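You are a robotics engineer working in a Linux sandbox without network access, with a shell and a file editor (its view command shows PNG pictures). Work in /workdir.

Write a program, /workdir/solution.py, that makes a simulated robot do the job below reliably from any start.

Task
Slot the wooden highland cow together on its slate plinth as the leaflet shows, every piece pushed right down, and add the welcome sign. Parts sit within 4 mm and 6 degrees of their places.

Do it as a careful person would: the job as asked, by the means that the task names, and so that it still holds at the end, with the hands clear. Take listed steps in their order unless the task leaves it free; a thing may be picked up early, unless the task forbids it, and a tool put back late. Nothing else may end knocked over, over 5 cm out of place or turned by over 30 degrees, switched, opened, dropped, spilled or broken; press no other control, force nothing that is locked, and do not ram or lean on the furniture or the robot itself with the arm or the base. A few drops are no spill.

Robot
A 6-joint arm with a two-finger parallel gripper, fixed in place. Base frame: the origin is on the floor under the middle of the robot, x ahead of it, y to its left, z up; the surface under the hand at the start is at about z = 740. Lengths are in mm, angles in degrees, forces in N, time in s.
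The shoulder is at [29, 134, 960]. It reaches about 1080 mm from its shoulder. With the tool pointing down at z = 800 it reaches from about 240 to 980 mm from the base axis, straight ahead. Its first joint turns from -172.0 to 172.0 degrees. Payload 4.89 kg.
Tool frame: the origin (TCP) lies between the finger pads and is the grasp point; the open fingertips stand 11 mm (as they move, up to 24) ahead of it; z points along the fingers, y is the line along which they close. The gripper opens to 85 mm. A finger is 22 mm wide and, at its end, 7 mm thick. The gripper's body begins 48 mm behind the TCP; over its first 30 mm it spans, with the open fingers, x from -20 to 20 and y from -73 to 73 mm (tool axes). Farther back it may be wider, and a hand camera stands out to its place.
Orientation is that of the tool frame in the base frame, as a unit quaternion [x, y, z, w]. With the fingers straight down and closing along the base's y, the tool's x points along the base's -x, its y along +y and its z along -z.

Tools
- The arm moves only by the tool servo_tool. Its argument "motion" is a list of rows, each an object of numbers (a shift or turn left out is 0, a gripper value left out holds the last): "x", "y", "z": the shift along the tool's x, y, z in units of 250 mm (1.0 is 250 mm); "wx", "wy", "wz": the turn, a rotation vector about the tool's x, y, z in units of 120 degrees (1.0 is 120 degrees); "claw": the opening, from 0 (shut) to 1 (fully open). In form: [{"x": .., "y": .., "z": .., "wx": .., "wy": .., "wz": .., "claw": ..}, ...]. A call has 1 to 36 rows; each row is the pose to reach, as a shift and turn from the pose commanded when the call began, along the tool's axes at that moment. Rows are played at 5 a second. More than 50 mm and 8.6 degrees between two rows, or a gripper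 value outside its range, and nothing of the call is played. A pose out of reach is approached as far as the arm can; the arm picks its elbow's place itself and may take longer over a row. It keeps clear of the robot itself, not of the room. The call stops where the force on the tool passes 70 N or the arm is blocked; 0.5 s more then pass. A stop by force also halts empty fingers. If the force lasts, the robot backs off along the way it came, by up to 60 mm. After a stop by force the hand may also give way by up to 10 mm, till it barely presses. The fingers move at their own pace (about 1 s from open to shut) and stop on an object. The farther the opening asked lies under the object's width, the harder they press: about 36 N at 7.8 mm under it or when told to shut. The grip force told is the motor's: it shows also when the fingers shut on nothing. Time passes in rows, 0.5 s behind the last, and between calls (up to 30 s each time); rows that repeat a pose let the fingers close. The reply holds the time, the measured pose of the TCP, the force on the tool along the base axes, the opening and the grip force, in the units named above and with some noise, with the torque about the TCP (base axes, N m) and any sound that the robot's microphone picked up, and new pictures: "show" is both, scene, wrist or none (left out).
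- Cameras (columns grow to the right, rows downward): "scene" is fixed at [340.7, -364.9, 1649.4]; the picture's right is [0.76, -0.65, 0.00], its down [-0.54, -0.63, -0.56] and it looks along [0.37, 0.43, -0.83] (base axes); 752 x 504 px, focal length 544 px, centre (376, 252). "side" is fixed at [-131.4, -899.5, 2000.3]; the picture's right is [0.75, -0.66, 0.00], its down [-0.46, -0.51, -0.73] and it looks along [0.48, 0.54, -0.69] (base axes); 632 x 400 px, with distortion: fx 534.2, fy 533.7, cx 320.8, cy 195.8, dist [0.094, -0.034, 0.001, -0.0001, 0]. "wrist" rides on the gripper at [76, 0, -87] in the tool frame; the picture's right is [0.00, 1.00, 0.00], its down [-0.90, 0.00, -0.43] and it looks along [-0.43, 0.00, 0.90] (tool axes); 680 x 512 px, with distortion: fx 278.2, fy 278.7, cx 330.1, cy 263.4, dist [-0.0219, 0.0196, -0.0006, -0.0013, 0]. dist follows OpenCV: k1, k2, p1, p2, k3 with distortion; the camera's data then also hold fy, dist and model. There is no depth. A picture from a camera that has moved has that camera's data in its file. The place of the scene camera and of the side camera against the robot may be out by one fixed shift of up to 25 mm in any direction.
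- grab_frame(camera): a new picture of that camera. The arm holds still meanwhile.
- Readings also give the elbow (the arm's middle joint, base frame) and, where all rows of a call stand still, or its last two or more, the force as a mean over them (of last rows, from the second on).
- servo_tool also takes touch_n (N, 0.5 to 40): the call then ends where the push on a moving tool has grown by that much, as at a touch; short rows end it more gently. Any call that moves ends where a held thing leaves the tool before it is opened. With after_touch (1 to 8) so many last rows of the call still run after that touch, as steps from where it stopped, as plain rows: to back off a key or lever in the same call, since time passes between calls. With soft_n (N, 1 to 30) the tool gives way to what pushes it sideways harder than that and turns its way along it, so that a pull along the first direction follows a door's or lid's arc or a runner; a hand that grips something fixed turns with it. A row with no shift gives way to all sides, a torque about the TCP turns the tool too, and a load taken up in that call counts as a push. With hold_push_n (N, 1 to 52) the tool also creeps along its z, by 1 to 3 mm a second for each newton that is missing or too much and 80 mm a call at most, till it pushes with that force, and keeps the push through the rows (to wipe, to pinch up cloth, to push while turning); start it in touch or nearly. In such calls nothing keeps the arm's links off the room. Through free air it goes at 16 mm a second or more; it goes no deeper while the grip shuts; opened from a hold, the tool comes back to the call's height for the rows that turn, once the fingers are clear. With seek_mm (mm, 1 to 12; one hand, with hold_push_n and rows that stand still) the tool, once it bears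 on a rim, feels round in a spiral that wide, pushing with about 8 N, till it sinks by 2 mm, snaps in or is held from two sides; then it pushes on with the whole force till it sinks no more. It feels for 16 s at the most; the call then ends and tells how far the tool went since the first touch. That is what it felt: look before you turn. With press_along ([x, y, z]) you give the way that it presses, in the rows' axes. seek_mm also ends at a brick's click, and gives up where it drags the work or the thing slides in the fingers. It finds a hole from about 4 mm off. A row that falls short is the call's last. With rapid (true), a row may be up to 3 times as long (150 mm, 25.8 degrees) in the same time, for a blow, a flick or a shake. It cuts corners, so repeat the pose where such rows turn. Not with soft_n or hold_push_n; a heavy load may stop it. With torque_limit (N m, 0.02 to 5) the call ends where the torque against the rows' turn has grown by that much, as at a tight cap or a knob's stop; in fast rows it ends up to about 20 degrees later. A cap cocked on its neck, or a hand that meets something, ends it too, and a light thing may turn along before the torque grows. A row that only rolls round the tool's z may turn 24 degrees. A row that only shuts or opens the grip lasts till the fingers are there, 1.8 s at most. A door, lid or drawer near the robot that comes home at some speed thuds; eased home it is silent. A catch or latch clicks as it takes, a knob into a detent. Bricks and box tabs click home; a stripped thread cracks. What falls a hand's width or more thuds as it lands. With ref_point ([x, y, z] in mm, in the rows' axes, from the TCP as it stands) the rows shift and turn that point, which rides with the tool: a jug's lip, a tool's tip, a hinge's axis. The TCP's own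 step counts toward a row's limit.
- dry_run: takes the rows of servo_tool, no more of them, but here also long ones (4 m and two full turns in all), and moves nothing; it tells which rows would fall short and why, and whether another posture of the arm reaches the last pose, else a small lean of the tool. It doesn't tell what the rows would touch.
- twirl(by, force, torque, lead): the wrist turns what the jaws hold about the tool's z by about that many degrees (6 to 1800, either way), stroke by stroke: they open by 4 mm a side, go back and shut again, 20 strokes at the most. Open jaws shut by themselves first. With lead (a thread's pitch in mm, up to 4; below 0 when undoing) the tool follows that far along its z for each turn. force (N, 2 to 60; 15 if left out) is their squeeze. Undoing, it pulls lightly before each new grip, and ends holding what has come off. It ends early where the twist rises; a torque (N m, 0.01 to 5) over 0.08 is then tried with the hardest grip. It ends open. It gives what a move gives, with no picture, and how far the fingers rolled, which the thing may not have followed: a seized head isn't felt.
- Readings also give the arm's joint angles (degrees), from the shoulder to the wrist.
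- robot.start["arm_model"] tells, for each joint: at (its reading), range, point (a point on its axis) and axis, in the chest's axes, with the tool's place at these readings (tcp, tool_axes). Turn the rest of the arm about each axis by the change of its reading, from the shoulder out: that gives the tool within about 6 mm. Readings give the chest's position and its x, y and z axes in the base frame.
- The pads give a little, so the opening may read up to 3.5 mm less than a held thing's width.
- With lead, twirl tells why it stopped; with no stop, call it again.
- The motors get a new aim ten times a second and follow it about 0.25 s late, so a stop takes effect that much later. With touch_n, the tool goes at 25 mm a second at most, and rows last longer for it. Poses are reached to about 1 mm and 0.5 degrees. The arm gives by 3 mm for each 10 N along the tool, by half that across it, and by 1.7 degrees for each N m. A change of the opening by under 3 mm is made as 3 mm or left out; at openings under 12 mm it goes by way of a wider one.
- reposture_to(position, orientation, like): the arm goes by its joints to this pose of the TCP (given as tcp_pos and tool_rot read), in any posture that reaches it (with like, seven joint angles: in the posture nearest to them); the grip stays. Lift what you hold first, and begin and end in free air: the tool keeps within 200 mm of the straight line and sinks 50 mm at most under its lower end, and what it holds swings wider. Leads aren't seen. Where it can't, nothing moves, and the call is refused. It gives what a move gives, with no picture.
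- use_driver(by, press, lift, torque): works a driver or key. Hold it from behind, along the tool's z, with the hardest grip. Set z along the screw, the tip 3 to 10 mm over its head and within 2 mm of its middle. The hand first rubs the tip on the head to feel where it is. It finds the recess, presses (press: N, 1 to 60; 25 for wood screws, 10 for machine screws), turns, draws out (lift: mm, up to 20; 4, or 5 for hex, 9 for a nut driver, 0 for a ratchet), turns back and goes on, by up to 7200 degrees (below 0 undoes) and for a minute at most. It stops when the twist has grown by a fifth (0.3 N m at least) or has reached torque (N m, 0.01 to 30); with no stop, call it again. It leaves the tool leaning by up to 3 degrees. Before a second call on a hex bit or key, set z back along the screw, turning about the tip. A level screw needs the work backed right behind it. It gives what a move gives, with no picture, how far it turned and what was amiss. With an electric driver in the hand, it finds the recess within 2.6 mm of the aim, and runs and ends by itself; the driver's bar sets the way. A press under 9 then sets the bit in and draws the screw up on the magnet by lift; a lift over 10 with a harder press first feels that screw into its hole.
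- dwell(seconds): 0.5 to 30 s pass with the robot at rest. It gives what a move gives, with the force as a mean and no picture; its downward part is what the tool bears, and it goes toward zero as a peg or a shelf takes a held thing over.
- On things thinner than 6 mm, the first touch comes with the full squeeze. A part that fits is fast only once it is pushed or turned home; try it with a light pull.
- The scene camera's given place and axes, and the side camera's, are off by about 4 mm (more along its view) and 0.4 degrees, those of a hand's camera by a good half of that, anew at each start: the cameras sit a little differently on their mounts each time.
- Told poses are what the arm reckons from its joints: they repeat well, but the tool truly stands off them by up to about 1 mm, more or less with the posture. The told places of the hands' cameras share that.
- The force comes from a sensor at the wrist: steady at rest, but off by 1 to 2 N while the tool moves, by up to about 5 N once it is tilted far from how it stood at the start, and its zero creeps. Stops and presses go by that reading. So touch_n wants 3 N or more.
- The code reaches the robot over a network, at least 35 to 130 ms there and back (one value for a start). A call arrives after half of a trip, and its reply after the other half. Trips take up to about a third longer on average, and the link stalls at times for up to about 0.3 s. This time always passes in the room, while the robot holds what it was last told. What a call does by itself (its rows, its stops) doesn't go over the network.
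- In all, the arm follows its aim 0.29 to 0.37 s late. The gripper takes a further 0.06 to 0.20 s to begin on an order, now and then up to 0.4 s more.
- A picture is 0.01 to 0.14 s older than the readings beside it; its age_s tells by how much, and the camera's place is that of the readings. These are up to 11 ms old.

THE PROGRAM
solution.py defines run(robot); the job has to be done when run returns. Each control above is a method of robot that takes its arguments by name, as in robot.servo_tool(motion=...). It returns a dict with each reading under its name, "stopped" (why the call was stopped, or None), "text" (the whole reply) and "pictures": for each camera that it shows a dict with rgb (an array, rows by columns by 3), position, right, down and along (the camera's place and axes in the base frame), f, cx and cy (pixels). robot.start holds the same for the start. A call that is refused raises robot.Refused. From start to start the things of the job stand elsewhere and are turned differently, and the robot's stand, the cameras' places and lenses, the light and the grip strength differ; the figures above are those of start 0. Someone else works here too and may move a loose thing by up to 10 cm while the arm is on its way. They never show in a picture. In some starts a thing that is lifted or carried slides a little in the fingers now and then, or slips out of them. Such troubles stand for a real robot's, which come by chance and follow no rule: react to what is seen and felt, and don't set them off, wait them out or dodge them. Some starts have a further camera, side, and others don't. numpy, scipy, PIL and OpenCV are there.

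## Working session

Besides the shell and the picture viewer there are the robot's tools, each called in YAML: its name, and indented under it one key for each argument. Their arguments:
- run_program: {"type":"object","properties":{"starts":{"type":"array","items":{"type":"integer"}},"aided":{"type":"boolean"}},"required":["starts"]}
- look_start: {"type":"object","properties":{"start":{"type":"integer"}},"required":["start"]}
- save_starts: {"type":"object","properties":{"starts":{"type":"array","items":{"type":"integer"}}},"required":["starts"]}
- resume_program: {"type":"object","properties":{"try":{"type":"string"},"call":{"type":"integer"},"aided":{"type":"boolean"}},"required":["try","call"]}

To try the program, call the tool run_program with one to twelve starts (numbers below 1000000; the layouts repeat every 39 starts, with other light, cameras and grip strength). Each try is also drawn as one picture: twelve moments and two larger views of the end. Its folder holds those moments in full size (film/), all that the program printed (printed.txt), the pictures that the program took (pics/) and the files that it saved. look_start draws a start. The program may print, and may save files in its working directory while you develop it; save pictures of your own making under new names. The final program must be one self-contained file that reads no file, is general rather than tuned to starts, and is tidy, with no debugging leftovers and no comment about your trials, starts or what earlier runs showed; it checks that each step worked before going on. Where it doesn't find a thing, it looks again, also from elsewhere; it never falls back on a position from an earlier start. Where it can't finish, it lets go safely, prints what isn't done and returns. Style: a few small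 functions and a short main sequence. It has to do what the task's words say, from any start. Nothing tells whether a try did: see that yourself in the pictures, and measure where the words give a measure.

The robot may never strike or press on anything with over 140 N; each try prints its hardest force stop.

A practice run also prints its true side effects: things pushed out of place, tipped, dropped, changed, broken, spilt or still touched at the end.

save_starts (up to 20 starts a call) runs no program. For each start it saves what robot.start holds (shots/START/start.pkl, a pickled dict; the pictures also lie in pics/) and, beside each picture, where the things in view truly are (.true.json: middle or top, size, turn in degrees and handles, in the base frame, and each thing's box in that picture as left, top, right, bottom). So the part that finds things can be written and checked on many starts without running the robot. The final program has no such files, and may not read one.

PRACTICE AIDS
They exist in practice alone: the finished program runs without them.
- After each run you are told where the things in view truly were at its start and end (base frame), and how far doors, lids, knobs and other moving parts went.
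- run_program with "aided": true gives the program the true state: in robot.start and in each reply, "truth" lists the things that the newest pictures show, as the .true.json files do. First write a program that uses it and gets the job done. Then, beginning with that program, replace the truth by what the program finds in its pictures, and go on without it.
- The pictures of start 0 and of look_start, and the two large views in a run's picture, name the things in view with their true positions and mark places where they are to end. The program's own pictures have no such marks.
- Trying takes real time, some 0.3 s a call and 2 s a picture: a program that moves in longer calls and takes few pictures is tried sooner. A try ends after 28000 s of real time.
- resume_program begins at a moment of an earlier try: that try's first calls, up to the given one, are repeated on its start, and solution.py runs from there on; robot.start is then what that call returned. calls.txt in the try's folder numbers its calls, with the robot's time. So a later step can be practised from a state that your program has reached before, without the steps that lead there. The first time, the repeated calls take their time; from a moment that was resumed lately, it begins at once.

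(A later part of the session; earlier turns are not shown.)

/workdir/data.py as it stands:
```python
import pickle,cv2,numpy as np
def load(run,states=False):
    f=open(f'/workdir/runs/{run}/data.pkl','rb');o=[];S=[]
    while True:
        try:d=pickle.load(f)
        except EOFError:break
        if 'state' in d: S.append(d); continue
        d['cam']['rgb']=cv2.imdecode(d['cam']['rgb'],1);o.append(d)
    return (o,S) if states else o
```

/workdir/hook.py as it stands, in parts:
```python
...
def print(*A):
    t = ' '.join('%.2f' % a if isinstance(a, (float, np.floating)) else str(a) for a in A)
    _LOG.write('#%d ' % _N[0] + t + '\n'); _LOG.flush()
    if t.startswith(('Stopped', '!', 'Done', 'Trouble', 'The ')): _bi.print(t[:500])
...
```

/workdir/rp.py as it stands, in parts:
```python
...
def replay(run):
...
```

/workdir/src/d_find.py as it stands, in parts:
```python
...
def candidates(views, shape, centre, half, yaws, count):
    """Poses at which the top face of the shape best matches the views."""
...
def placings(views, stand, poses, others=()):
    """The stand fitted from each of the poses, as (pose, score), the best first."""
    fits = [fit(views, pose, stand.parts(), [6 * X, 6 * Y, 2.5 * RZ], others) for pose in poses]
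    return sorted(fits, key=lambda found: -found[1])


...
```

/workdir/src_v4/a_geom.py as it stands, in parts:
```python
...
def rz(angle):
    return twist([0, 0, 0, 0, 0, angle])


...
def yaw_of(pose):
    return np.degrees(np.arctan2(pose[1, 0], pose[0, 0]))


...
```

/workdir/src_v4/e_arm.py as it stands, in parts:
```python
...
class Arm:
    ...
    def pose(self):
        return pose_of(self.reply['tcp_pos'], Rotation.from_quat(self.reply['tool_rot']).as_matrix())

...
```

```bash
cd /workdir && cat src/f_grips.py src/h_job.py
```

```text
# ---------------------------------------------------------------- grips

# Where the fingertips hold a standing piece (x, z), and how low over the table they fit in between its neighbours.
GRIPS = {'legs': (0, 64, 0), 'backbone': (0, 40, 0), 'large rib': (0, 72, 126.5), 'medium rib': (0, 64, 126.5),
         'small rib': (-17, 52, 114), 'horns': (0, 36, 136.5), 'face': (0, 50, 144), 'muzzle': (-17, 25, 102),
         'fringe': (0, 30, 143), 'sign': (38, 25, 0), 'tail': (0, 45, 126.5)}
LONG = 'backbone', 'sign'     # these have holders of their own, and go along the plinth


def plan_grip(piece, rest, mouth):
    """The tool's pose on a standing piece, and how far its holder is to be tipped, to stay in reach at both ends."""
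    x, z, _ = GRIPS[piece.name]
    for angle in sorted(range(-42, 43), key=abs):
        tilt, tip = (angle, 0) if piece.stand.slots else (0, angle)
        hand = at(x, 0, z) @ ry(tilt) @ rz(180 * (piece.name in LONG)) @ DOWN @ at(z=-TIP)
        tipped = rest @ about((0, -15 * np.sign(tip), -FOOT), rx(tip))
        astride = rest @ about((x, 0, (z + piece.shape.high[2]) / 2), rx(tip)) @ hand
        if all(map(reachable, (astride, tipped @ at(z=40) @ hand, mouth @ hand))):
            return hand, tip, astride, tipped
    raise Trouble('no grip is in reach')


def strips(shape):
    """The finger-wide strips of a shape, in all directions: a cost, the strip's frame, and its points' x and z."""
    for angle in range(-180, 180, 15):
        for side in range(-120, 121, 10):
            frame = at(*shape.centre) @ ry(angle) @ at(side)
            x, _, z = apply(inv(frame), shape.face).T
            if np.ptp(x[np.abs(x) < 11] if (np.abs(x) < 3).any() else 0) > 18:
                yield abs(angle), abs(side), frame, x[np.abs(x) < 11], z[np.abs(x) < 11]


def pinches(shape):
    """Grips on the shape's faces: their cost, the tool's pose in the shape's frame, and the opening to come with."""
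    for angle, side, frame, _, z in strips(shape):
        for depth, turn in itertools.product((24, 16, 10), (0, 180)):
            if (z > z.max() - depth).sum() > 13 * depth:
                yield angle + side + 3 * (24 - depth), frame @ at(z=z.max() - depth) @ rz(turn) @ DOWN @ at(z=-TIP), 16


def clamps(shape):
    """Grips on the shape's edges, in the same form. Edges that run along the pads cost least."""
    for _, side, frame, x, z in strips(shape):
        width, flat = np.ptp(z) + 1, min(np.ptp(x[z > z.max() - 1.6]), np.ptp(x[z < z.min() + 1.6]))
        if width < 79 and flat > 4.5:
            for face, lean, roll in itertools.product((90, -90), (0, 20, -20, 40, -40), (0, 3, -3)):
                sink = THICK / 2 - 0.5 - 11 * np.sin(np.radians(abs(lean))) - abs(roll) / 3
                tips = frame @ at(z=(z.max() + z.min()) / 2) @ rx(face) @ at(z=sink) @ ry(lean) @ rx(57 * roll / width)
                cost = side + abs(lean) + 15 * abs(roll) + 600 / flat
                yield cost, tips @ at(z=-tip_at(width)), min(85, width + 12)


def hooks(shape):
    """Grips with the corner of one finger in the shape's slot, in the same form."""
    z = shape.face[np.abs(shape.face[:, 0]) < 2, 2]
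    opening = np.ptp(z) + 12
    if z.min() > 40:
        for face, turn, side in itertools.product((90, -90), (0, 180), (1, -1)):
            corner = at(z=(z.max() + z.min()) / 2) @ ry(turn) @ rx(face) @ at(z=2 - THICK / 2) @ ry(45 * side)
            yield 120, corner @ at(11 * side, 0, -tip_at(opening)), opening


def is_free(shape, pose, points, way=(0, 0, 1)):
    """Whether the shape can be drawn out of the pose this way and then be lifted, or come in the same way."""
    face = apply(pose, shape.centre + 0.92 * (shape.face[::7] - shape.centre))
    tree = cKDTree(points[(points[:, 2] > face[:, 2].min() + 2) & (norm(points - face.mean(0), axis=1) < 200)])
    shifts = (min(far, 30) * np.array(way) + (0, 0, max(0, far - 30)) for far in range(10, 140, 4))
    return all(np.isfinite(tree.query(face + shift, distance_upper_bound=2)[0]).sum() < 4 for shift in shifts)


def can_come(tool, opening, points):
    """Whether the hand can come down behind the pose, go straight to it, and rise from it."""
    hover = tool @ at(z=-30)
    poses = [tool, hover, at(z=30) @ hover, at(z=70) @ hover]
    if -0.6 < tool[2, 2] < -0.15 or not all(map(reachable, poses if is_level(tool) else (tool, at(z=10) @ hover))):
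        return False
    return not any(clashes(pose, opening, points) for pose in poses)


def plan_drag(shape, pose, others, edge):
    """The tool's pose with the shut fingers on the shape, and the shift that takes the shape to more room."""
    centre, body = apply(pose, shape.centre), shape.body(pose)[:, :2]
    tree = cKDTree(others[others[:, 2] > TABLE + 2, :2])

    def room(shift):
        return sum(tree.query(body + share * shift[:2])[0].clip(max=30).mean() for share in (0.3, 0.6, 1))

    shifts = [apply(rz(angle), (50, 0, 0)) for angle in range(0, 360, 15)]
    shifts = sorted((shift for shift in shifts if apply(inv(edge), centre + shift)[0] > 40), key=room)[:-6:-1]
    for lean, shift, yaw in itertools.product((0, 20, -20, 35, -35), shifts, (0, 45, -45, 90, -90)):
        tool = at(*centre) @ at(z=THICK / 2) @ rz(yaw) @ ry(lean) @ DOWN @ at(z=-TIP)
        if can_come(at(z=5) @ tool, 0, others) and can_come(at(*shift) @ at(z=5) @ tool, 0, others):
            return tool, shift


def grips_on(shape, pose, others, attempt):
    """The ways (hand, opening) to take the shape from the pose: the best first, but shuffled more at each attempt."""
    random = np.random.default_rng(attempt)
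    points = np.vstack([others, shape.body(pose)])

    def usable(grips):
        grips = sorted(((cost + 60 * (pose @ hand)[2, 2] + (10 + 40 * attempt) * random.random(), hand, opening)
                        for cost, hand, opening in grips), key=lambda grip: grip[0])
        return itertools.islice((grip for grip in grips if can_come(pose @ grip[1], grip[2], points)
                                 and is_free(shape, pose, others, -(pose @ grip[1])[:3, 2])), 120)

    grips = [*usable(pinches(shape)), *usable([*clamps(shape), *hooks(shape)])]
    return [grip[1:] for grip in sorted(grips, key=lambda grip: grip[0])]


# ---------------------------------------------------------------- the job

def across(y, z):
    return at(0, y - 10, z)


# In the leaflet's order: the piece, its seat on the plinth, the height of the rim of its slot, and how near
# to its seat it has to come to be surely in that slot.
STEPS = [('legs', at(0, y, FOOT), PLINTH_TOP, 7) for y in LEG_SLOTS] + [
    ('backbone', across(0, 60) @ rz(90), 95, 13),
    ('large rib', across(12, 49), 125, 19), ('large rib', across(-12, 49), 125, 19),
    ('medium rib', across(36, 53), 125, 19), ('medium rib', across(-36, 53), 125, 19),
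    ('small rib', across(60, 58), 125, 19), ('small rib', across(-60, 58), 125, 19),
    ('horns', across(83, 93), 135, 16), ('face', across(104, 80), 135, 21),
    ('muzzle', across(146, 70), 107, 11), ('fringe', across(125, 106), 135, 11),
    ('tail', across(-84, 66), 125, 19), ('sign', at(SIGN_SLOT, 0, FOOT) @ rz(-90), PLINTH_TOP, 0)]
# Where a slot is felt for: the shift along it, the shift across it, and the turn.
AROUND = [(0, 0, 0), (0, 1.5, 0), (0, -1.5, 0), (0, 0, 1.2), (0, 0, -1.2), (3.5, 0, 0), (-3.5, 0, 0),
          (-1.5, -0.7, 0), (1.5, 0.7, 0), (7, 0, 0), (-7, 0, 0)]


class Job:
    def __init__(self, robot):
        self.arm = Arm(robot)
        self.bench = Bench(self.arm)
        self.plinth = self.bench.plinth
        self.misses = 0         # how often the fingers have failed to take up the piece in work
        self.piece = None       # the piece in work
        self.hand = None        # the tool's pose in that piece's frame, while it is held

    def check_hold(self):
        if not self.arm.holds:
            raise Trouble('the hand is empty')

    def grip(self, hand):
        self.arm.move(opening=0, rest=5)
        print(' grip', self.piece.name, self.arm.reply['opening'])
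        self.hand = hand
        self.piece.leave()
        self.check_hold()

    def pick(self, mouth):
        """Takes the piece out of its slot, in a grip with which it can be brought to the mouth of its seat."""
        arm, bench, piece = self.arm, self.bench, self.piece
        depth = piece.shape.high[2] - GRIPS[piece.name][1]
        for _ in range(3):
            hand, tip, astride, tipped = plan_grip(piece, bench.measure(piece), mouth)
            hover = leaned(astride @ at(z=-depth - 12) if tip else at(z=depth + 12) @ astride)
            opening = 16 + depth * abs(np.tan(np.radians(tip)))
            arm.move(leaned(raised(hover, bench.skyline() + TIP + 15)), opening=opening)
            if bench.stays(piece.stand, arm.look(hover, step=30)):
                break
        else:
            raise Trouble(f'the {piece.stand.name} does not stay in its place')
        if not arm.move(astride, step=5, rest=1, touch_n=6):
            arm.move(hover, step=10)
            raise Trouble('the fingers met something')
        if tip:
            arm.move(tipped @ hand, opening=12, step=3)
        print(' tip', tip, 'tilt', np.degrees(np.arcsin(hand[0, 2])))
        self.grip(hand)
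        arm.move(tipped @ at(z=25) @ hand, step=6)
        self.check_hold()

    def carry(self, stand, local):
        """Takes the held piece high over a pose on the stand, and sees that the stand is in its place."""
        arm, bench = self.arm, self.bench
        for _ in range(3):
            over = leaned(raised(stand.pose @ local, bench.skyline() + 15) @ self.hand)
            arm.rise(over[2, 3])
            self.check_hold()
            view = arm.look(over)
            self.check_hold()
            if bench.stays(stand, view):
                return
            bench.follow(stand, turn=yaw_of(over @ DOWN) - yaw_of(stand.pose), height=over[2, 3] + 20)

    def try_slot(self, seat, clearance):
        """Lowers the held piece toward the seat. Gives the way that is left."""
        arm, mouth = self.arm, at(z=clearance) @ seat @ self.hand
        if arm.aim[2, 3] < mouth[2, 3] - 1:
            arm.move(raised(arm.aim, mouth[2, 3]), step=10)
        arm.settle(mouth, step=15)
        left = arm.lower(seat @ self.hand)
        self.check_hold()
        return left

    def insert(self, seat, clearance, slack, shifts=AROUND):
        """Lowers the held piece into a slot, trying round about where it meets a rim. Tells whether it went in."""
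        centre, stops = np.zeros(3), []
        for shift in shifts:
            x, y, turn = centre + shift
            left = self.try_slot(seat @ at(x, y) @ rz(turn), clearance)
            print(' insert', self.piece.name, centre + shift, left, self.arm.reply['contact_force'])
            if left < slack:
                return True
            if stops and left < min(stops) - 6:
                centre = centre + shift
            stops.append(left)
        return False

    def regrip(self, yaw):
        """Stands the piece on the table, where it rights itself between the loosened fingers, and grips it anew."""
        arm, plinth = self.arm, self.plinth
        points = self.bench.obstacles(apply(plinth.pose, (-150, 0, 0)))
        for y in 0, 40, -40, 80, -80:
            spot = at(-150, y) @ rz(yaw)
            goal = plinth.pose @ spot
            if is_free(self.piece.shape, goal, points) and can_come(goal @ self.hand, 13, points):
                self.carry(plinth, spot)
                self.try_slot(goal, 35)
                print(' regrip', y, arm.pose[2, 3] - (goal @ self.hand)[2, 3])
                arm.move(opening=12.3, rest=3)
                arm.move(goal @ self.hand, step=3, rest=1, touch_n=6)
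                self.grip(self.hand)
                arm.move(at(z=25) @ arm.aim, step=6)
                return

    def slot_in(self, seat, rim, slack):
        """Lets the piece down into its seat. If it stops short, it may have slid in the fingers."""
        arm, (_, z, lowest) = self.arm, GRIPS[self.piece.name]
        short = max(0, lowest + 11 * abs(self.hand[0, 2]) - seat[2, 3] - z)
        for shifts in AROUND[:3], AROUND:
            self.carry(self.plinth, seat)
            goal = self.plinth.pose @ seat @ at(z=short)
            if self.insert(goal, rim + 18 - seat[2, 3] - short, max(2.5, slack - short), shifts):
                break
            if shifts is AROUND:
                raise Trouble('stuck over its seat')
            self.regrip(yaw_of(seat))
        # Between two ribs there is just room for a finger, if it keeps a little to the outer one.
        outward = 1.2 * np.sign(seat[1, 3] + 10) * (rim > 100)
        arm.move(at(*outward * self.plinth.pose[:3, 1]) @ arm.aim, opening=12.3, rest=3)

    def press(self):
        """Pushes the piece down with the shut fingers, and feels that its top is at the right height."""
        arm, piece = self.arm, self.piece
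        height = {'horns': 56.5, 'backbone': 65}.get(piece.name, piece.shape.high[2])
        point = self.plinth.pose @ piece.slot @ at(0, 5 * (piece.name == 'muzzle'), height)
        lift = max(25, arm.aim[2, 3] + 8 - TIP - point[2, 3])
        above = leaned(point @ at(z=lift) @ rz(180 * (piece.name in LONG)) @ DOWN @ at(z=-TIP))
        arm.move(raised(arm.aim, above[2, 3]), step=10)
        arm.move(above, opening=0, rest=2)
        goal = at(z=-lift) @ above
        arm.move(at(z=25) @ goal)
        arm.lower(goal)
        # Beyond the legs, a firm push would tip the backbone.
        arm.move(at(z=-6 if abs(piece.slot[1, 3] + 10) < 50 else -1) @ arm.aim, step=3, rest=2)
        high = arm.pose[2, 3] - goal[2, 3]
        print(' press', piece.name, high, arm.reply['contact_force'])
        arm.move(at(z=25) @ goal, step=15)
        if high > 2.5:
            raise Trouble('not right down')

    # ------------------------------------------------------------ the sign, whose slot the ribs overhang

    def sign_at(self, x, z):
        """The sign on the plinth, leaning to the front, with the front edge of its foot at x and z."""
        return at(x, 0, z) @ rz(-90) @ rx(20) @ at(y=THICK / 2)

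    def finger_at(self, x, z, lean=55, opening=0, y=-38):
        """The tool's pose that has the front finger's tip at this place on the plinth."""
        return self.plinth.pose @ at(x, y, z) @ ry(-lean) @ at(opening / 2, 0, TIP) @ rz(90) @ DOWN

    def slot_sign(self):
        """Wedges the leaning sign in its slot, and tips it upright with one finger."""
        arm = self.arm

        def held_at(x, z, y=0):
            return self.plinth.pose @ at(y=y) @ self.sign_at(x, z) @ self.hand

        self.carry(self.plinth, self.sign_at(-110, 50))
        arm.move(held_at(-110, 50))
        arm.settle(held_at(-65, 34), step=10)
        arm.move(held_at(-65, 14), step=1.5, touch_n=4)
        self.check_hold()
        slid = arm.pose[2, 3] - held_at(-65, PLINTH_TOP)[2, 3]
        print(' sign slid', slid)
        self.hand = at(z=slid / np.cos(np.radians(20))) @ self.hand
        for x, y in (0, 0), (-1, 0), (-0.5, 1.3), (-0.5, -1.3), (-1, 0), (-0.5, 4):
            arm.move(at(z=5) @ arm.aim, step=4)
            arm.settle(held_at(x - 57.2, 24, y), step=4)
            arm.move(held_at(x - 57.2, 14, y), step=1.5, touch_n=4)
            arm.move(held_at(x - 59.3, 15.8, y), step=2, rest=2)
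            print(' sign wedge', apply(inv(self.plinth.pose) @ arm.pose @ inv(self.hand), (0, -3, 0)), arm.reply['contact_force'])
            self.check_hold()
            if arm.pose[2, 3] < arm.aim[2, 3] + 1.7:
                break
        else:
            arm.move(held_at(-65, 34), step=10)
            arm.move(held_at(-110, 50))
            raise Trouble('stuck over its seat')
        arm.move(self.finger_at(-67.1, 41.2, 26, 14), opening=14, rest=2)
        for lean in 35, 52:
            arm.move(self.finger_at(-67.1, 41.2, lean, 14), turn=5, rest=1)
        arm.move(self.finger_at(-58.3, 39, 52, 14), step=1.5, rest=3)
        arm.move(self.finger_at(-75, 55, 52, 14), step=8)

    def press_end(self, y):
        """Pushes one end of the sign down. Gives how much too high it stays."""
        arm = self.arm
        arm.move(self.finger_at(-80, 65, y=y), opening=0, rest=2)
        arm.move(self.finger_at(-52, 65, y=y))
        arm.move(self.finger_at(-52, 42, y=y), step=2, rest=1, touch_n=8)
        high = arm.pose[2, 3] - self.finger_at(-52, 47.7, y=y)[2, 3]
        print(' sign press', y, high, arm.reply['contact_force'])
        arm.move(self.finger_at(-80, 65, y=y), step=15)
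        return abs(high)

    def press_sign(self):
        """Pushes both ends of the sign down. If the one at the cow's head rides on the rim, it is pushed off that."""
        arm, away = self.arm, self.finger_at(-110, 185, 20)
        if arm.aim[2, 3] > away[2, 3] - 50:
            arm.move(away)
        tail, head = self.press_end(-38), self.press_end(38)
        if tail < 7 < head:
            for x, z, y in (-80, 65, 78), (-53, 35, 78):
                arm.move(self.finger_at(x, z, y=y), step=15)
            arm.move(self.finger_at(-53, 35, y=59.5), step=2, rest=1, touch_n=6)
            for x, z, y in (-53, 35, 68), (-80, 65, 68):
                arm.move(self.finger_at(x, z, y=y), step=15)
            head, tail = self.press_end(38), self.press_end(-38)
        arm.move(away @ rz(45))
        if max(tail, head) > 2.5:
            raise Trouble('not right down')

    # ------------------------------------------------------------ when a piece goes astray

    def plan_shift(self, grips):
        """Of the grips (hand, opening), the first with which the piece can be stood in a slot, or else be laid over
        the table's edge, where it can be taken by its faces. Gives it with the goal and the slot's place."""
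        bench, shape = self.bench, self.piece.shape
        slots = [(stand.pose @ slot, (stand, slot)) for stand, slot in bench.free_slots(self.piece)]
        for goal, place in slots + [(pose, None) for pose in bench.ledges(shape)]:
            points = bench.obstacles(goal[:3, 3])
            if is_free(shape, goal, points):
                for hand, opening in grips:
                    if (opening < 20 or not place) and can_come(goal @ hand, opening, points):
                        return hand, opening, goal, place

    def set_down(self, opening, goal, place):
        """Brings the held piece to a slot, or to the table's edge, and lets go of it."""
        arm = self.arm
        arm.swing(goal @ self.hand)
        self.check_hold()
        if place:
            self.carry(*place)
            goal = place[0].pose @ place[1]
            on_top = self.try_slot(goal @ at(y=10), 35)
            if not self.insert(goal, on_top + 8, on_top - 6):
                raise Trouble(f'stuck over the {place[0].name}')
            self.piece.enter(*place)
        else:
            self.try_slot(goal, 15)
        arm.move(opening=opening, rest=3)
        arm.move(arm.aim @ at(z=-30), step=15)
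        arm.unwind()

    def drag(self, pose):
        """Slides a piece that can't be gripped where it lies, with the fingertips on its face, if there is a way."""
        arm, shape = self.arm, self.piece.shape
        others = self.bench.obstacles(apply(pose, shape.centre))
        plan = abs(pose[2, 1]) > 0.5 and plan_drag(shape, pose, others, self.bench.edge)
        print(' fetch drag', plan and (plan[0][:3, 3], plan[0][:3, 2], plan[1]))
        if not plan:
            return False
        tool, shift = plan
        arm.swing(tool @ at(z=-50))
        arm.settle(tool @ at(z=-50), step=30, opening=0)
        arm.move(tool @ at(z=8), step=3, touch_n=4)
        arm.move(at(*shift) @ arm.aim, step=4, hold_push_n=6)
        print(' fetch dragged', arm.pose[:3, 3], arm.reply['contact_force'], arm.reply['stopped'])
        arm.aim = arm.pose
        arm.move(arm.aim @ at(z=-50), step=15)
        return True

    def fetch(self, pose):
        """Takes the piece from where it lies, one stage on toward a slot."""
        arm, shape = self.arm, self.piece.shape
        grips = grips_on(shape, pose, self.bench.obstacles(apply(pose, shape.centre)), self.misses)
        plan = grips and self.plan_shift(grips)
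        print(' fetch', len(grips), *((' axis', (pose @ plan[0])[:3, 2], 'at', apply(plan[0], (0, 0, tip_at(plan[1]))), plan[1], 'to', plan[3] and plan[3][0].name, (plan[2] @ plan[0])[:3, 3], (plan[2] @ plan[0])[:3, 2]) if plan else ()))
        if not plan or self.misses % 3 == 2:
            self.misses += 1
            if self.drag(pose):
                return
        if not plan:
            raise Stuck('a piece lies where it can not be gripped')
        hand, opening, goal, place = plan
        hover = pose @ hand @ at(z=-30)
        self.misses += 1
        arm.swing(hover)
        arm.settle(hover, step=30, opening=opening)
        arm.move(pose @ hand, step=4, rest=1, touch_n=6)
        if norm((arm.aim - pose @ hand)[:3, 3]) > (7 if opening < 20 else 3):
            arm.move(hover, step=10)
            raise Trouble('the fingers met something')
        self.grip(inv(pose) @ arm.aim)
        if not 4 < opening - arm.reply['opening'] < 17:
            arm.move(opening=opening, rest=3)
            arm.move(hover, step=8)
            raise Trouble('not held as planned')
        arm.move(at(z=30) @ arm.aim if is_level(hover) else hover, step=8)
        self.check_hold()
        self.misses -= 1
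        self.set_down(opening, goal, place)

    def rescue(self, seat):
        """Takes a piece that stands nowhere one stage on toward a slot, unless it is found in one."""
        if self.arm.holds:
            plan = self.plan_shift([(self.hand, 16 if self.arm.reply['opening'] < 12 else 85)])
            if not plan:
                raise Stuck('there is no slot to put a piece back in')
            return self.set_down(*plan[1:])
        pose, place = self.bench.locate(self.piece, seat)
        self.piece.enter(*place) if place else self.fetch(pose)

    # ------------------------------------------------------------ the steps

    def place(self, seat, rim, slack):
        piece, plinth = self.piece, self.plinth
        if piece.stand is not plinth:
            self.pick(raised(plinth.pose @ seat, TABLE + rim + 20))
            self.slot_sign() if piece.name == 'sign' else self.slot_in(seat, rim, slack)
            piece.enter(plinth, seat)
        if piece.name != 'legs':
            self.press_sign() if piece.name == 'sign' else self.press()
        point = apply(plinth.pose @ seat, (0, -60 * (piece.name == 'sign'), 0))
        if not self.bench.is_seated(piece, self.arm.look_at(point, yaw_of(plinth.pose), (-60, 60), 965)):
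            raise Trouble('not seen in its seat')

    def add(self, name, seat, rim, slack):
        """One step of the leaflet. After any trouble the piece is looked for, and the step tried again."""
        goal = (self.plinth.pose @ seat)[:3, 3]
        self.piece = min((piece for stand in self.bench.stands[1:] for piece in stand.pieces if piece.name == name),
                         key=lambda piece: norm((piece.stand.pose @ piece.slot)[:3, 3] - goal))
        self.misses = 0
        for _ in range(16):
            try:
                if self.piece.stand:
                    return self.place(seat, rim, slack)
                self.rescue(seat)
            except Trouble as trouble:
                print(f'Trouble with the {name}: {trouble}')
                self.piece.leave()
        raise Stuck('a step keeps failing')

    def let_go(self):
        """Puts down before the plinth what the hand still holds, and takes the hand clear."""
        arm = self.arm
        if arm.holds:
            arm.unwind()
            down = at(*apply(self.plinth.pose, (-170, 0, TIP))) @ DOWN
            arm.move(raised(down, HIGH))
            arm.move(down, step=8, touch_n=6)
            arm.move(opening=min(85, arm.reply['opening'] + 20), rest=3)
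        arm.rise(1020)


def run(robot):
    job = Job(robot)
    steps = list(STEPS)
    try:
        job.bench.survey([name for name, *_ in STEPS if name not in LONG])
        while steps:
            job.add(*steps[0])
            del steps[0]
        print('Done')
    except (Stuck, Trouble, robot.Refused) as reason:
        print(f'Stopped, as {reason}. Not done:', ', '.join(name for name, *_ in steps))
    try:
        job.let_go()
    except robot.Refused as reason:
        print(f'The hand could not be taken clear: {reason}')
```

```bash
cd /workdir && cat rp.py hook.py dev.py; ls runs/042_start165 runs/042_start165/pics | head -40; head -30 runs/042_start165/log.txt
```

```text
from dev import *
import resource
def rss(): return resource.getrusage(resource.RUSAGE_SELF).ru_maxrss//1024
def replay(run):
    D=data.load(run); it=iter(D)
    class R: start=dict(tcp_pos=[0,0,0],tool_rot=[0,1,0,0],**{'joint angles':[0]*7})
    job=Job(R); arm=job.arm
    def look(goal,**k):
        v=mkview(next(it)); v.mount=arm.mount; return v
    arm.look=look; arm.move=lambda *a,**k:True
    job.bench.survey([s[0] for s in STEPS if s[0] not in LONG])
    return job,D
if __name__=='__main__':
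    job,D=replay('033_start14'); b=job.bench; print('rss',rss())
    legs=[p for s in b.racks for p in s.pieces if p.name=='legs']
    for p,s in zip(legs,STEPS): p.leave(); p.enter(b.plinth,s[1])
    bb=b.holders[0].pieces[0]; bb.leave()
    b.scan=lambda *a:[mkview(v) for v in D[-18:]]
    t=time.time(); print(b.locate(bb,STEPS[2][1])); print(time.time()-t,'rss',rss())


# ---- dev hook
import pickle as _pk, builtins as _bi, sys as _sys
np.set_printoptions(suppress=True, precision=2, linewidth=200)
_LOG = open('log.txt', 'w'); _OUT = open('data.pkl', 'wb'); _N = [0]; _TRUTH = [None]
def print(*A):
    t = ' '.join('%.2f' % a if isinstance(a, (float, np.floating)) else str(a) for a in A)
    _LOG.write('#%d ' % _N[0] + t + '\n'); _LOG.flush()
    if t.startswith(('Stopped', '!', 'Done', 'Trouble', 'The ')): _bi.print(t[:500])
_move, _look = Arm.move, Arm.look
def _m(self, goal=None, *a, **k):
    ok = _move(self, goal, *a, **k); _N[0] += 1; r = self.reply
    if not ok:
        print('  stop', _sys._getframe(1).f_code.co_name, r['tcp_pos'], r['opening'], r['contact_force'], (r['stopped'] or 'OUT OF REACH')[:70])
    return ok
def _l(self, goal, **k):
    v = _look(self, goal, **k); r = self.reply; c = dict(r['pictures']['wrist']); c['rgb'] = cv2.imencode('.png', c['rgb'])[1]
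    f = _sys._getframe(1); tags = []
    while f and f.f_code.co_name != 'run':
        if not f.f_code.co_name.startswith('<'): tags.append(f.f_code.co_name)
        f = f.f_back
    _pk.dump(dict(tag=' '.join(tags), cam=c, truth=r.get('truth'), tcp=r['tcp_pos'], rot=r['tool_rot'], opening=r['opening'], call=_N[0], mount=self.mount), _OUT); _OUT.flush()
    return v
Arm.move, Arm.look = _m, _l
_locate = Bench.locate
def _loc(self, piece, seat):
    _pk.dump(dict(state=dict(stands=[(s.name, s.pose, [(p.name, p.slot, p.local) for p in s.pieces]) for s in self.stands], edge=self.edge, name=piece.name, home=(self.stands.index(piece.home[0]), piece.home[1]), seat=seat), call=_N[0]), _OUT)
    return _locate(self, piece, seat)
Bench.locate = _loc
import glob,pickle,time,sys
exec(''.join(open(f).read() for f in sorted(glob.glob('/workdir/src/*.py'))))
import data
NAMES={'pair of legs':'legs','cow backbone':'backbone','pair of horns':'horns','cow face':'face','cow muzzle':'muzzle','cow fringe':'fringe','welcome sign':'sign','cow tail':'tail'}
def mkview(d):
    T=at(*d['tcp']);T[:3,:3]=Rotation.from_quat(d['rot']).as_matrix()
    return View(d["cam"],T,d["opening"],d.get("mount",np.eye(4)))
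def tpose(t):
    n=NAMES.get(t['name'],t['name']);x,y,z=t['centre']
    if 'plinth' in n: return at(x,y,TABLE)@rz(t['yaw']+90)
    if 'slotted' in n: return at(x,y,TABLE)@rz(t['yaw']+90)
    if 'grooved' in n: return at(x,y,TABLE)@rz(t['yaw']+180)
    if n=='backbone': return at(x,y,t['foot_top_z'][0])@rz(t['yaw']+180)@at(-30.5)
    return at(x,y,t['foot_top_z'][0])@rz(t['yaw'])
def draw(view,things,others=(),s=2,col=(0,255,0),im=None):
    if im is None: im=cv2.resize(np.uint8(view.image[...,::-1]),None,fx=s,fy=s,interpolation=cv2.INTER_CUBIC)
    e=Edges(view,things,others,3);w=e.nearest(np.zeros(len(e.points)),.9)[1]/e.weight
    for p,k in zip(e.pixels,w): cv2.circle(im,tuple(np.int32((p+.5)*s-.5+.5)),1 if s>2 else 0,col if k>.3 else (0,0,255),-1)
    return im
def diff(A,B): return np.round(untwist(inv(B)@A),2)
np.set_printoptions(suppress=True,linewidth=200)
runs/042_start165:
calls.txt
data.pkl
film
film.png
log.txt
pics
printed.txt
solution.py

runs/042_start165/pics:
000_scene.json
000_scene.png
000_side.json
000_side.png
000_wrist.json
000_wrist.png
004_wrist.json
004_wrist.png
006_wrist.json
006_wrist.png
007_wrist.json
007_wrist.png
008_wrist.json
008_wrist.png
010_wrist.json
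010_wrist.png
011_wrist.json
011_wrist.png
012_wrist.json
012_wrist.png
014_wrist.json
014_wrist.png
015_wrist.json
015_wrist.png
016_wrist.json
016_wrist.png
018_wrist.json
018_wrist.png
019_wrist.json
#27  plinth [891.18  49.78] 0.03 mount [0.54 0.42 0.11 0.14 0.02 0.02]
#27  edge [-231.77    0.      0.      0.      0.      0.  ] [0.29, 0.38, 0.49]
#30  follow rack [-0.33  0.05 -0.06] 0.41 0.36
#33  follow rack [-0.46  0.26  0.05] 0.41 0.34
#35  follow rack [-0.14 -0.19  0.03] 0.49 0.23
#35  measure legs [ 0.07 -0.04] 0.33
#37  stays rack [-0.5  -0.38 -0.09] 0.43
#38  tip 0 tilt 0.00
#39  grip legs 6.00
#42  stays plinth [-0.22  0.29  0.02] 0.69
#44  insert legs [0. 0. 0.] -0.10 [-0.5, 0.7, 0.8]
#48  seat legs [ 0.09  0.5  -0.66] 0.39
#50  follow rack [-0.09 -0.24 -0.11] 0.50 0.24
#50  measure legs [-0.08  0.03] 0.27
#52  stays rack [-0.16  0.04 -0.02] 0.41
#53  tip 0 tilt 0.00
#54  grip legs 6.00
#57  stays plinth [0.02 0.04 0.11] 0.57
#59   stop lower [891.7, -7.9, 847.2] 6.00 [0.0, 1.0, 0.3] stopped in row 10: the force on the tool changed by as much as was ask
#60  insert legs [0. 0. 0.] 12.70 [-2.7, 1.2, 7.1]
#63  insert legs [0.  1.5 0. ] 0.20 [-0.3, 0.3, 0.9]
#67  seat legs [ 0.01  0.35 -1.25] 0.40
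#69  follow backbone's holder [-2.03 -7.11  1.53] 0.09 0.11
#73  follow backbone's holder [0.15 0.25 0.06] 0.17 0.19
#76  follow backbone's holder [0.71 0.3  0.03] 0.16 0.18
#79  follow backbone's holder [1.57 0.19 0.09] 0.17 0.18
#79 Trouble with the backbone: the backbone's holder was not found
#100  locate backbone [815  35 779] 0.11 backbone's holder | [895  -5 769] 0.04 None | up -0.11
#125  locate backbone [823  33 779] 0.09 backbone's holder | [887  64 833] 0.09 plinth | [887  64 833] 0.09 plinth | up -0.02
#125 Stopped, as a piece is lost. Not done: backbone, large rib, large rib, medium rib, medium rib, small rib, small rib, horns, face, muzzle, fringe, tail, sign
```

```bash
cd /workdir && cat > t165.py <<'E'
from rp import *
_arr=arrange
def arrange(views,stands):
    for stand in stands:
        poses = candidates(views, stand.shape, (850, 0), (330, 700), np.arange(-90, 90, 2.0), 10)
        op=placings(views, stand, [pose @ rz(turn) for pose in poses for turn in (0, 180)])[:12]
        print(stand.name,len(views),[(np.int32(p[:2,3]).tolist(),int(yaw_of(p)),round(s,2)) for p,s in op])
    return _arr(views,stands)
import dev; dev.arrange=arrange
job,D=replay(sys.argv[1])
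for s in job.bench.stands: print(s.name,s.pose[:2,3],yaw_of(s.pose))
seen={}
for d in D[:18]:
    for t in d['truth'] or []:
        if any(k in t['name'] for k in ('plinth','slotted','grooved')): seen[(t['name'],tuple(np.int32(t['centre'])))]=t['yaw']
print(seen)
E
python t165.py 042_start165
```

```text
plinth 6 [([892, 50], 0, np.float64(0.73)), ([892, 50], 179, np.float64(0.48)), ([892, -45], 0, np.float64(0.36)), ([892, -18], 0, np.float64(0.32)), ([892, 146], 0, np.float64(0.32)), ([892, -25], 0, np.float64(0.32)), ([892, -45], 179, np.float64(0.29)), ([750, 327], -179, np.float64(0.27)), ([750, 341], -179, np.float64(0.25)), ([892, -29], 179, np.float64(0.25)), ([750, 332], 0, np.float64(0.25)), ([892, -21], 179, np.float64(0.24))]
 plinth [891.17508988  49.77720284] 0.02569922225927134 mount [0.5435758  0.41769218 0.10894437 0.1377075  0.01636174 0.0154543 ]
rack 6 [([758, 363], -8, np.float64(0.48)), ([758, 363], 171, np.float64(0.48)), ([802, -271], -10, np.float64(0.45)), ([802, -271], 169, np.float64(0.45)), ([763, 397], -8, np.float64(0.42)), ([763, 397], 171, np.float64(0.42)), ([753, 330], -8, np.float64(0.39)), ([753, 330], 171, np.float64(0.39)), ([796, -304], -10, np.float64(0.39)), ([796, -304], 169, np.float64(0.39)), ([790, -338], -10, np.float64(0.38)), ([790, -338], 169, np.float64(0.38))]
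rack 6 [([799, -287], -10, np.float64(0.43)), ([799, -287], 169, np.float64(0.43)), ([761, 380], -8, np.float64(0.43)), ([761, 380], 171, np.float64(0.43)), ([756, 347], -8, np.float64(0.4)), ([756, 347], 171, np.float64(0.4)), ([805, -254], -10, np.float64(0.38)), ([805, -254], 169, np.float64(0.38)), ([766, 414], -8, np.float64(0.38)), ([766, 414], 171, np.float64(0.38)), ([793, -321], -10, np.float64(0.37)), ([793, -321], 169, np.float64(0.37))]
backbone's holder 6 [([818, 4], 89, np.float64(0.35)), ([818, 15], 89, np.float64(0.34)), ([818, 68], -89, np.float64(0.33)), ([818, 78], -89, np.float64(0.33)), ([818, 45], -89, np.float64(0.32)), ([818, 34], 89, np.float64(0.31)), ([818, 36], -89, np.float64(0.31)), ([818, 43], 89, np.float64(0.3)), ([818, 19], -89, np.float64(0.29)), ([818, 4], -90, np.float64(0.28)), ([818, 66], 89, np.float64(0.27)), ([818, 79], 89, np.float64(0.26))]
sign's holder 6 [([961, -216], 51, np.float64(0.55)), ([961, -216], -128, np.float64(0.55)), ([818, 40], -90, np.float64(0.4)), ([818, 40], 89, np.float64(0.4)), ([818, 59], -89, np.float64(0.39)), ([818, 59], 90, np.float64(0.39)), ([937, 366], 119, np.float64(0.27)), ([937, 366], -60, np.float64(0.27)), ([963, 320], 119, np.float64(0.26)), ([963, 320], -60, np.float64(0.26)), ([954, 336], -60, np.float64(0.26)), ([954, 336], 119, np.float64(0.26))]
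 edge [-231.76880699    0.            0.            0.            0.            0.00041629] [0.29, 0.38, 0.49]
 follow rack [-0.33338825  0.04898272 -0.05999094] 0.40669514757010405 0.36182612545148035
 follow rack [-0.45528917  0.26462143  0.04723294] 0.4086118956744601 0.343643227472722
plinth [891.17508988  49.77720284] 0.02569922225927134
rack [758.5158722  364.07386711] -8.28679230622199
rack [ 798.96992008 -287.39722292] -10.50037482597385
backbone's holder [818.74151264   4.74405444] 89.81078828797385
sign's holder [ 961.28548575 -216.99125785] -128.53458488755638
{('slotted holder', (np.int32(798), np.int32(-287), np.int32(749))): -101.0, ('slate plinth', (np.int32(890), np.int32(50), np.int32(750))): -90.0, ('slotted holder', (np.int32(758), np.int32(364), np.int32(749))): -98.0, ('grooved holder', (np.int32(967), np.int32(351), np.int32(749))): -61.0, ('grooved holder', (np.int32(959), np.int32(-216), np.int32(749))): -129.0}
```

View /workdir/runs/042_start165/pics/000_scene.png

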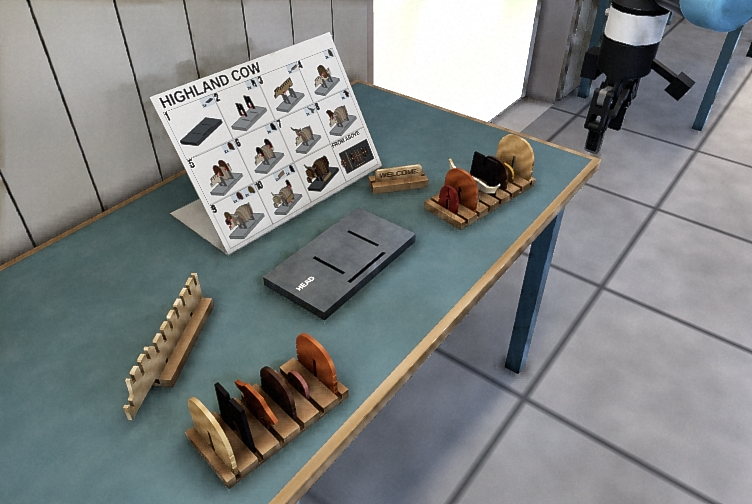

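```bash
cd /workdir && cat data.py ed.py build.sh; ls runs | tr '\n' ' '; df -h . | tail -1
```

```text
import pickle,cv2,numpy as np
def load(run,states=False):
    f=open(f'/workdir/runs/{run}/data.pkl','rb');o=[];S=[]
    while True:
        try:d=pickle.load(f)
        except EOFError:break
        if 'state' in d: S.append(d); continue
        d['cam']['rgb']=cv2.imdecode(d['cam']['rgb'],1);o.append(d)
    return (o,S) if states else o
def sub(p, *pairs):
    p='src/'+p; s=open(p).read()
    for a,b in pairs:
        assert a in s,(p,a)
        s=s.replace(a,b)
    open(p,'w').write(s)
def between(p,a,b,new):
    p='src/'+p; s=open(p).read(); i=s.index(a); j=s.index(b,i) if b else len(s)
    open(p,'w').write(s[:i]+new+s[j:])
#!/bin/sh
cd /workdir
if [ "$1" = final ]; then cat src/*.py | grep -v "^ *print(' " > solution.py; else cat src/*.py hook.py $1 > solution.py; fi
python -m py_compile solution.py
002_start1 004_start0 005_start0 006_start7 007_start7 008_start0 009_start0 010_start7 011_start7 012_start38 012_start7 013_start38 013_start7 014_start0 014_start1 014_start10 014_start2 014_start21 014_start38 014_start5 014_start9 015_start17 015_start24 015_start25 015_start3 015_start31 015_start32 015_start35 015_start37 015_start5 015_start9 016_start3 016_start32 017_start3 018_start10 018_start21 018_start3 018_start32 019_start0 019_start10 019_start21 019_start32 019_start38 020_start40 020_start41 020_start42 020_start43 020_start44 020_start45 020_start46 020_start47 020_start48 020_start49 020_start50 020_start51 021_start40 021_start41 021_start43 021_start44 021_start45 021_start48 021_start49 021_start50 022_start0 022_start10 022_start38 022_start42 022_start46 022_start47 023_start0 024_start1 024_start11 024_start2 024_start3 024_start4 024_start5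 024_start6 024_start7 024_start8 024_start9 025_start0 026_start0 026_start3 027_start12 027_start13 027_start14 027_start15 028_start12 029_start12 030_start12 031_start12 032_start12 033_start12 033_start13 033_start14 033_start15 034_start1 034_start2 035_start100 035_start101 035_start102 035_start103 035_start104 035_start105 035_start106 035_start107 035_start108 035_start109 035_start110 035_start111 036_start101 036_start103 036_start104 036_start108 037_start101 037_start104 037_start107 037_start111 037_start112 037_start113 037_start114 037_start115 037_start116 037_start117 037_start118 037_start119 038_start120 038_start121 038_start122 038_start126 039_start120 039_start122 040_start121 040_start123 040_start124 040_start126 041_start120 041_start122 041_start123 041_start125 042_start159 042_start160 042_start161 042_start162 042_start163 042_start164 042_start165 042_start166 042_start167 042_start172 042_start173 042_start174 /dev/vda        252G   16G   67G  19% /
```

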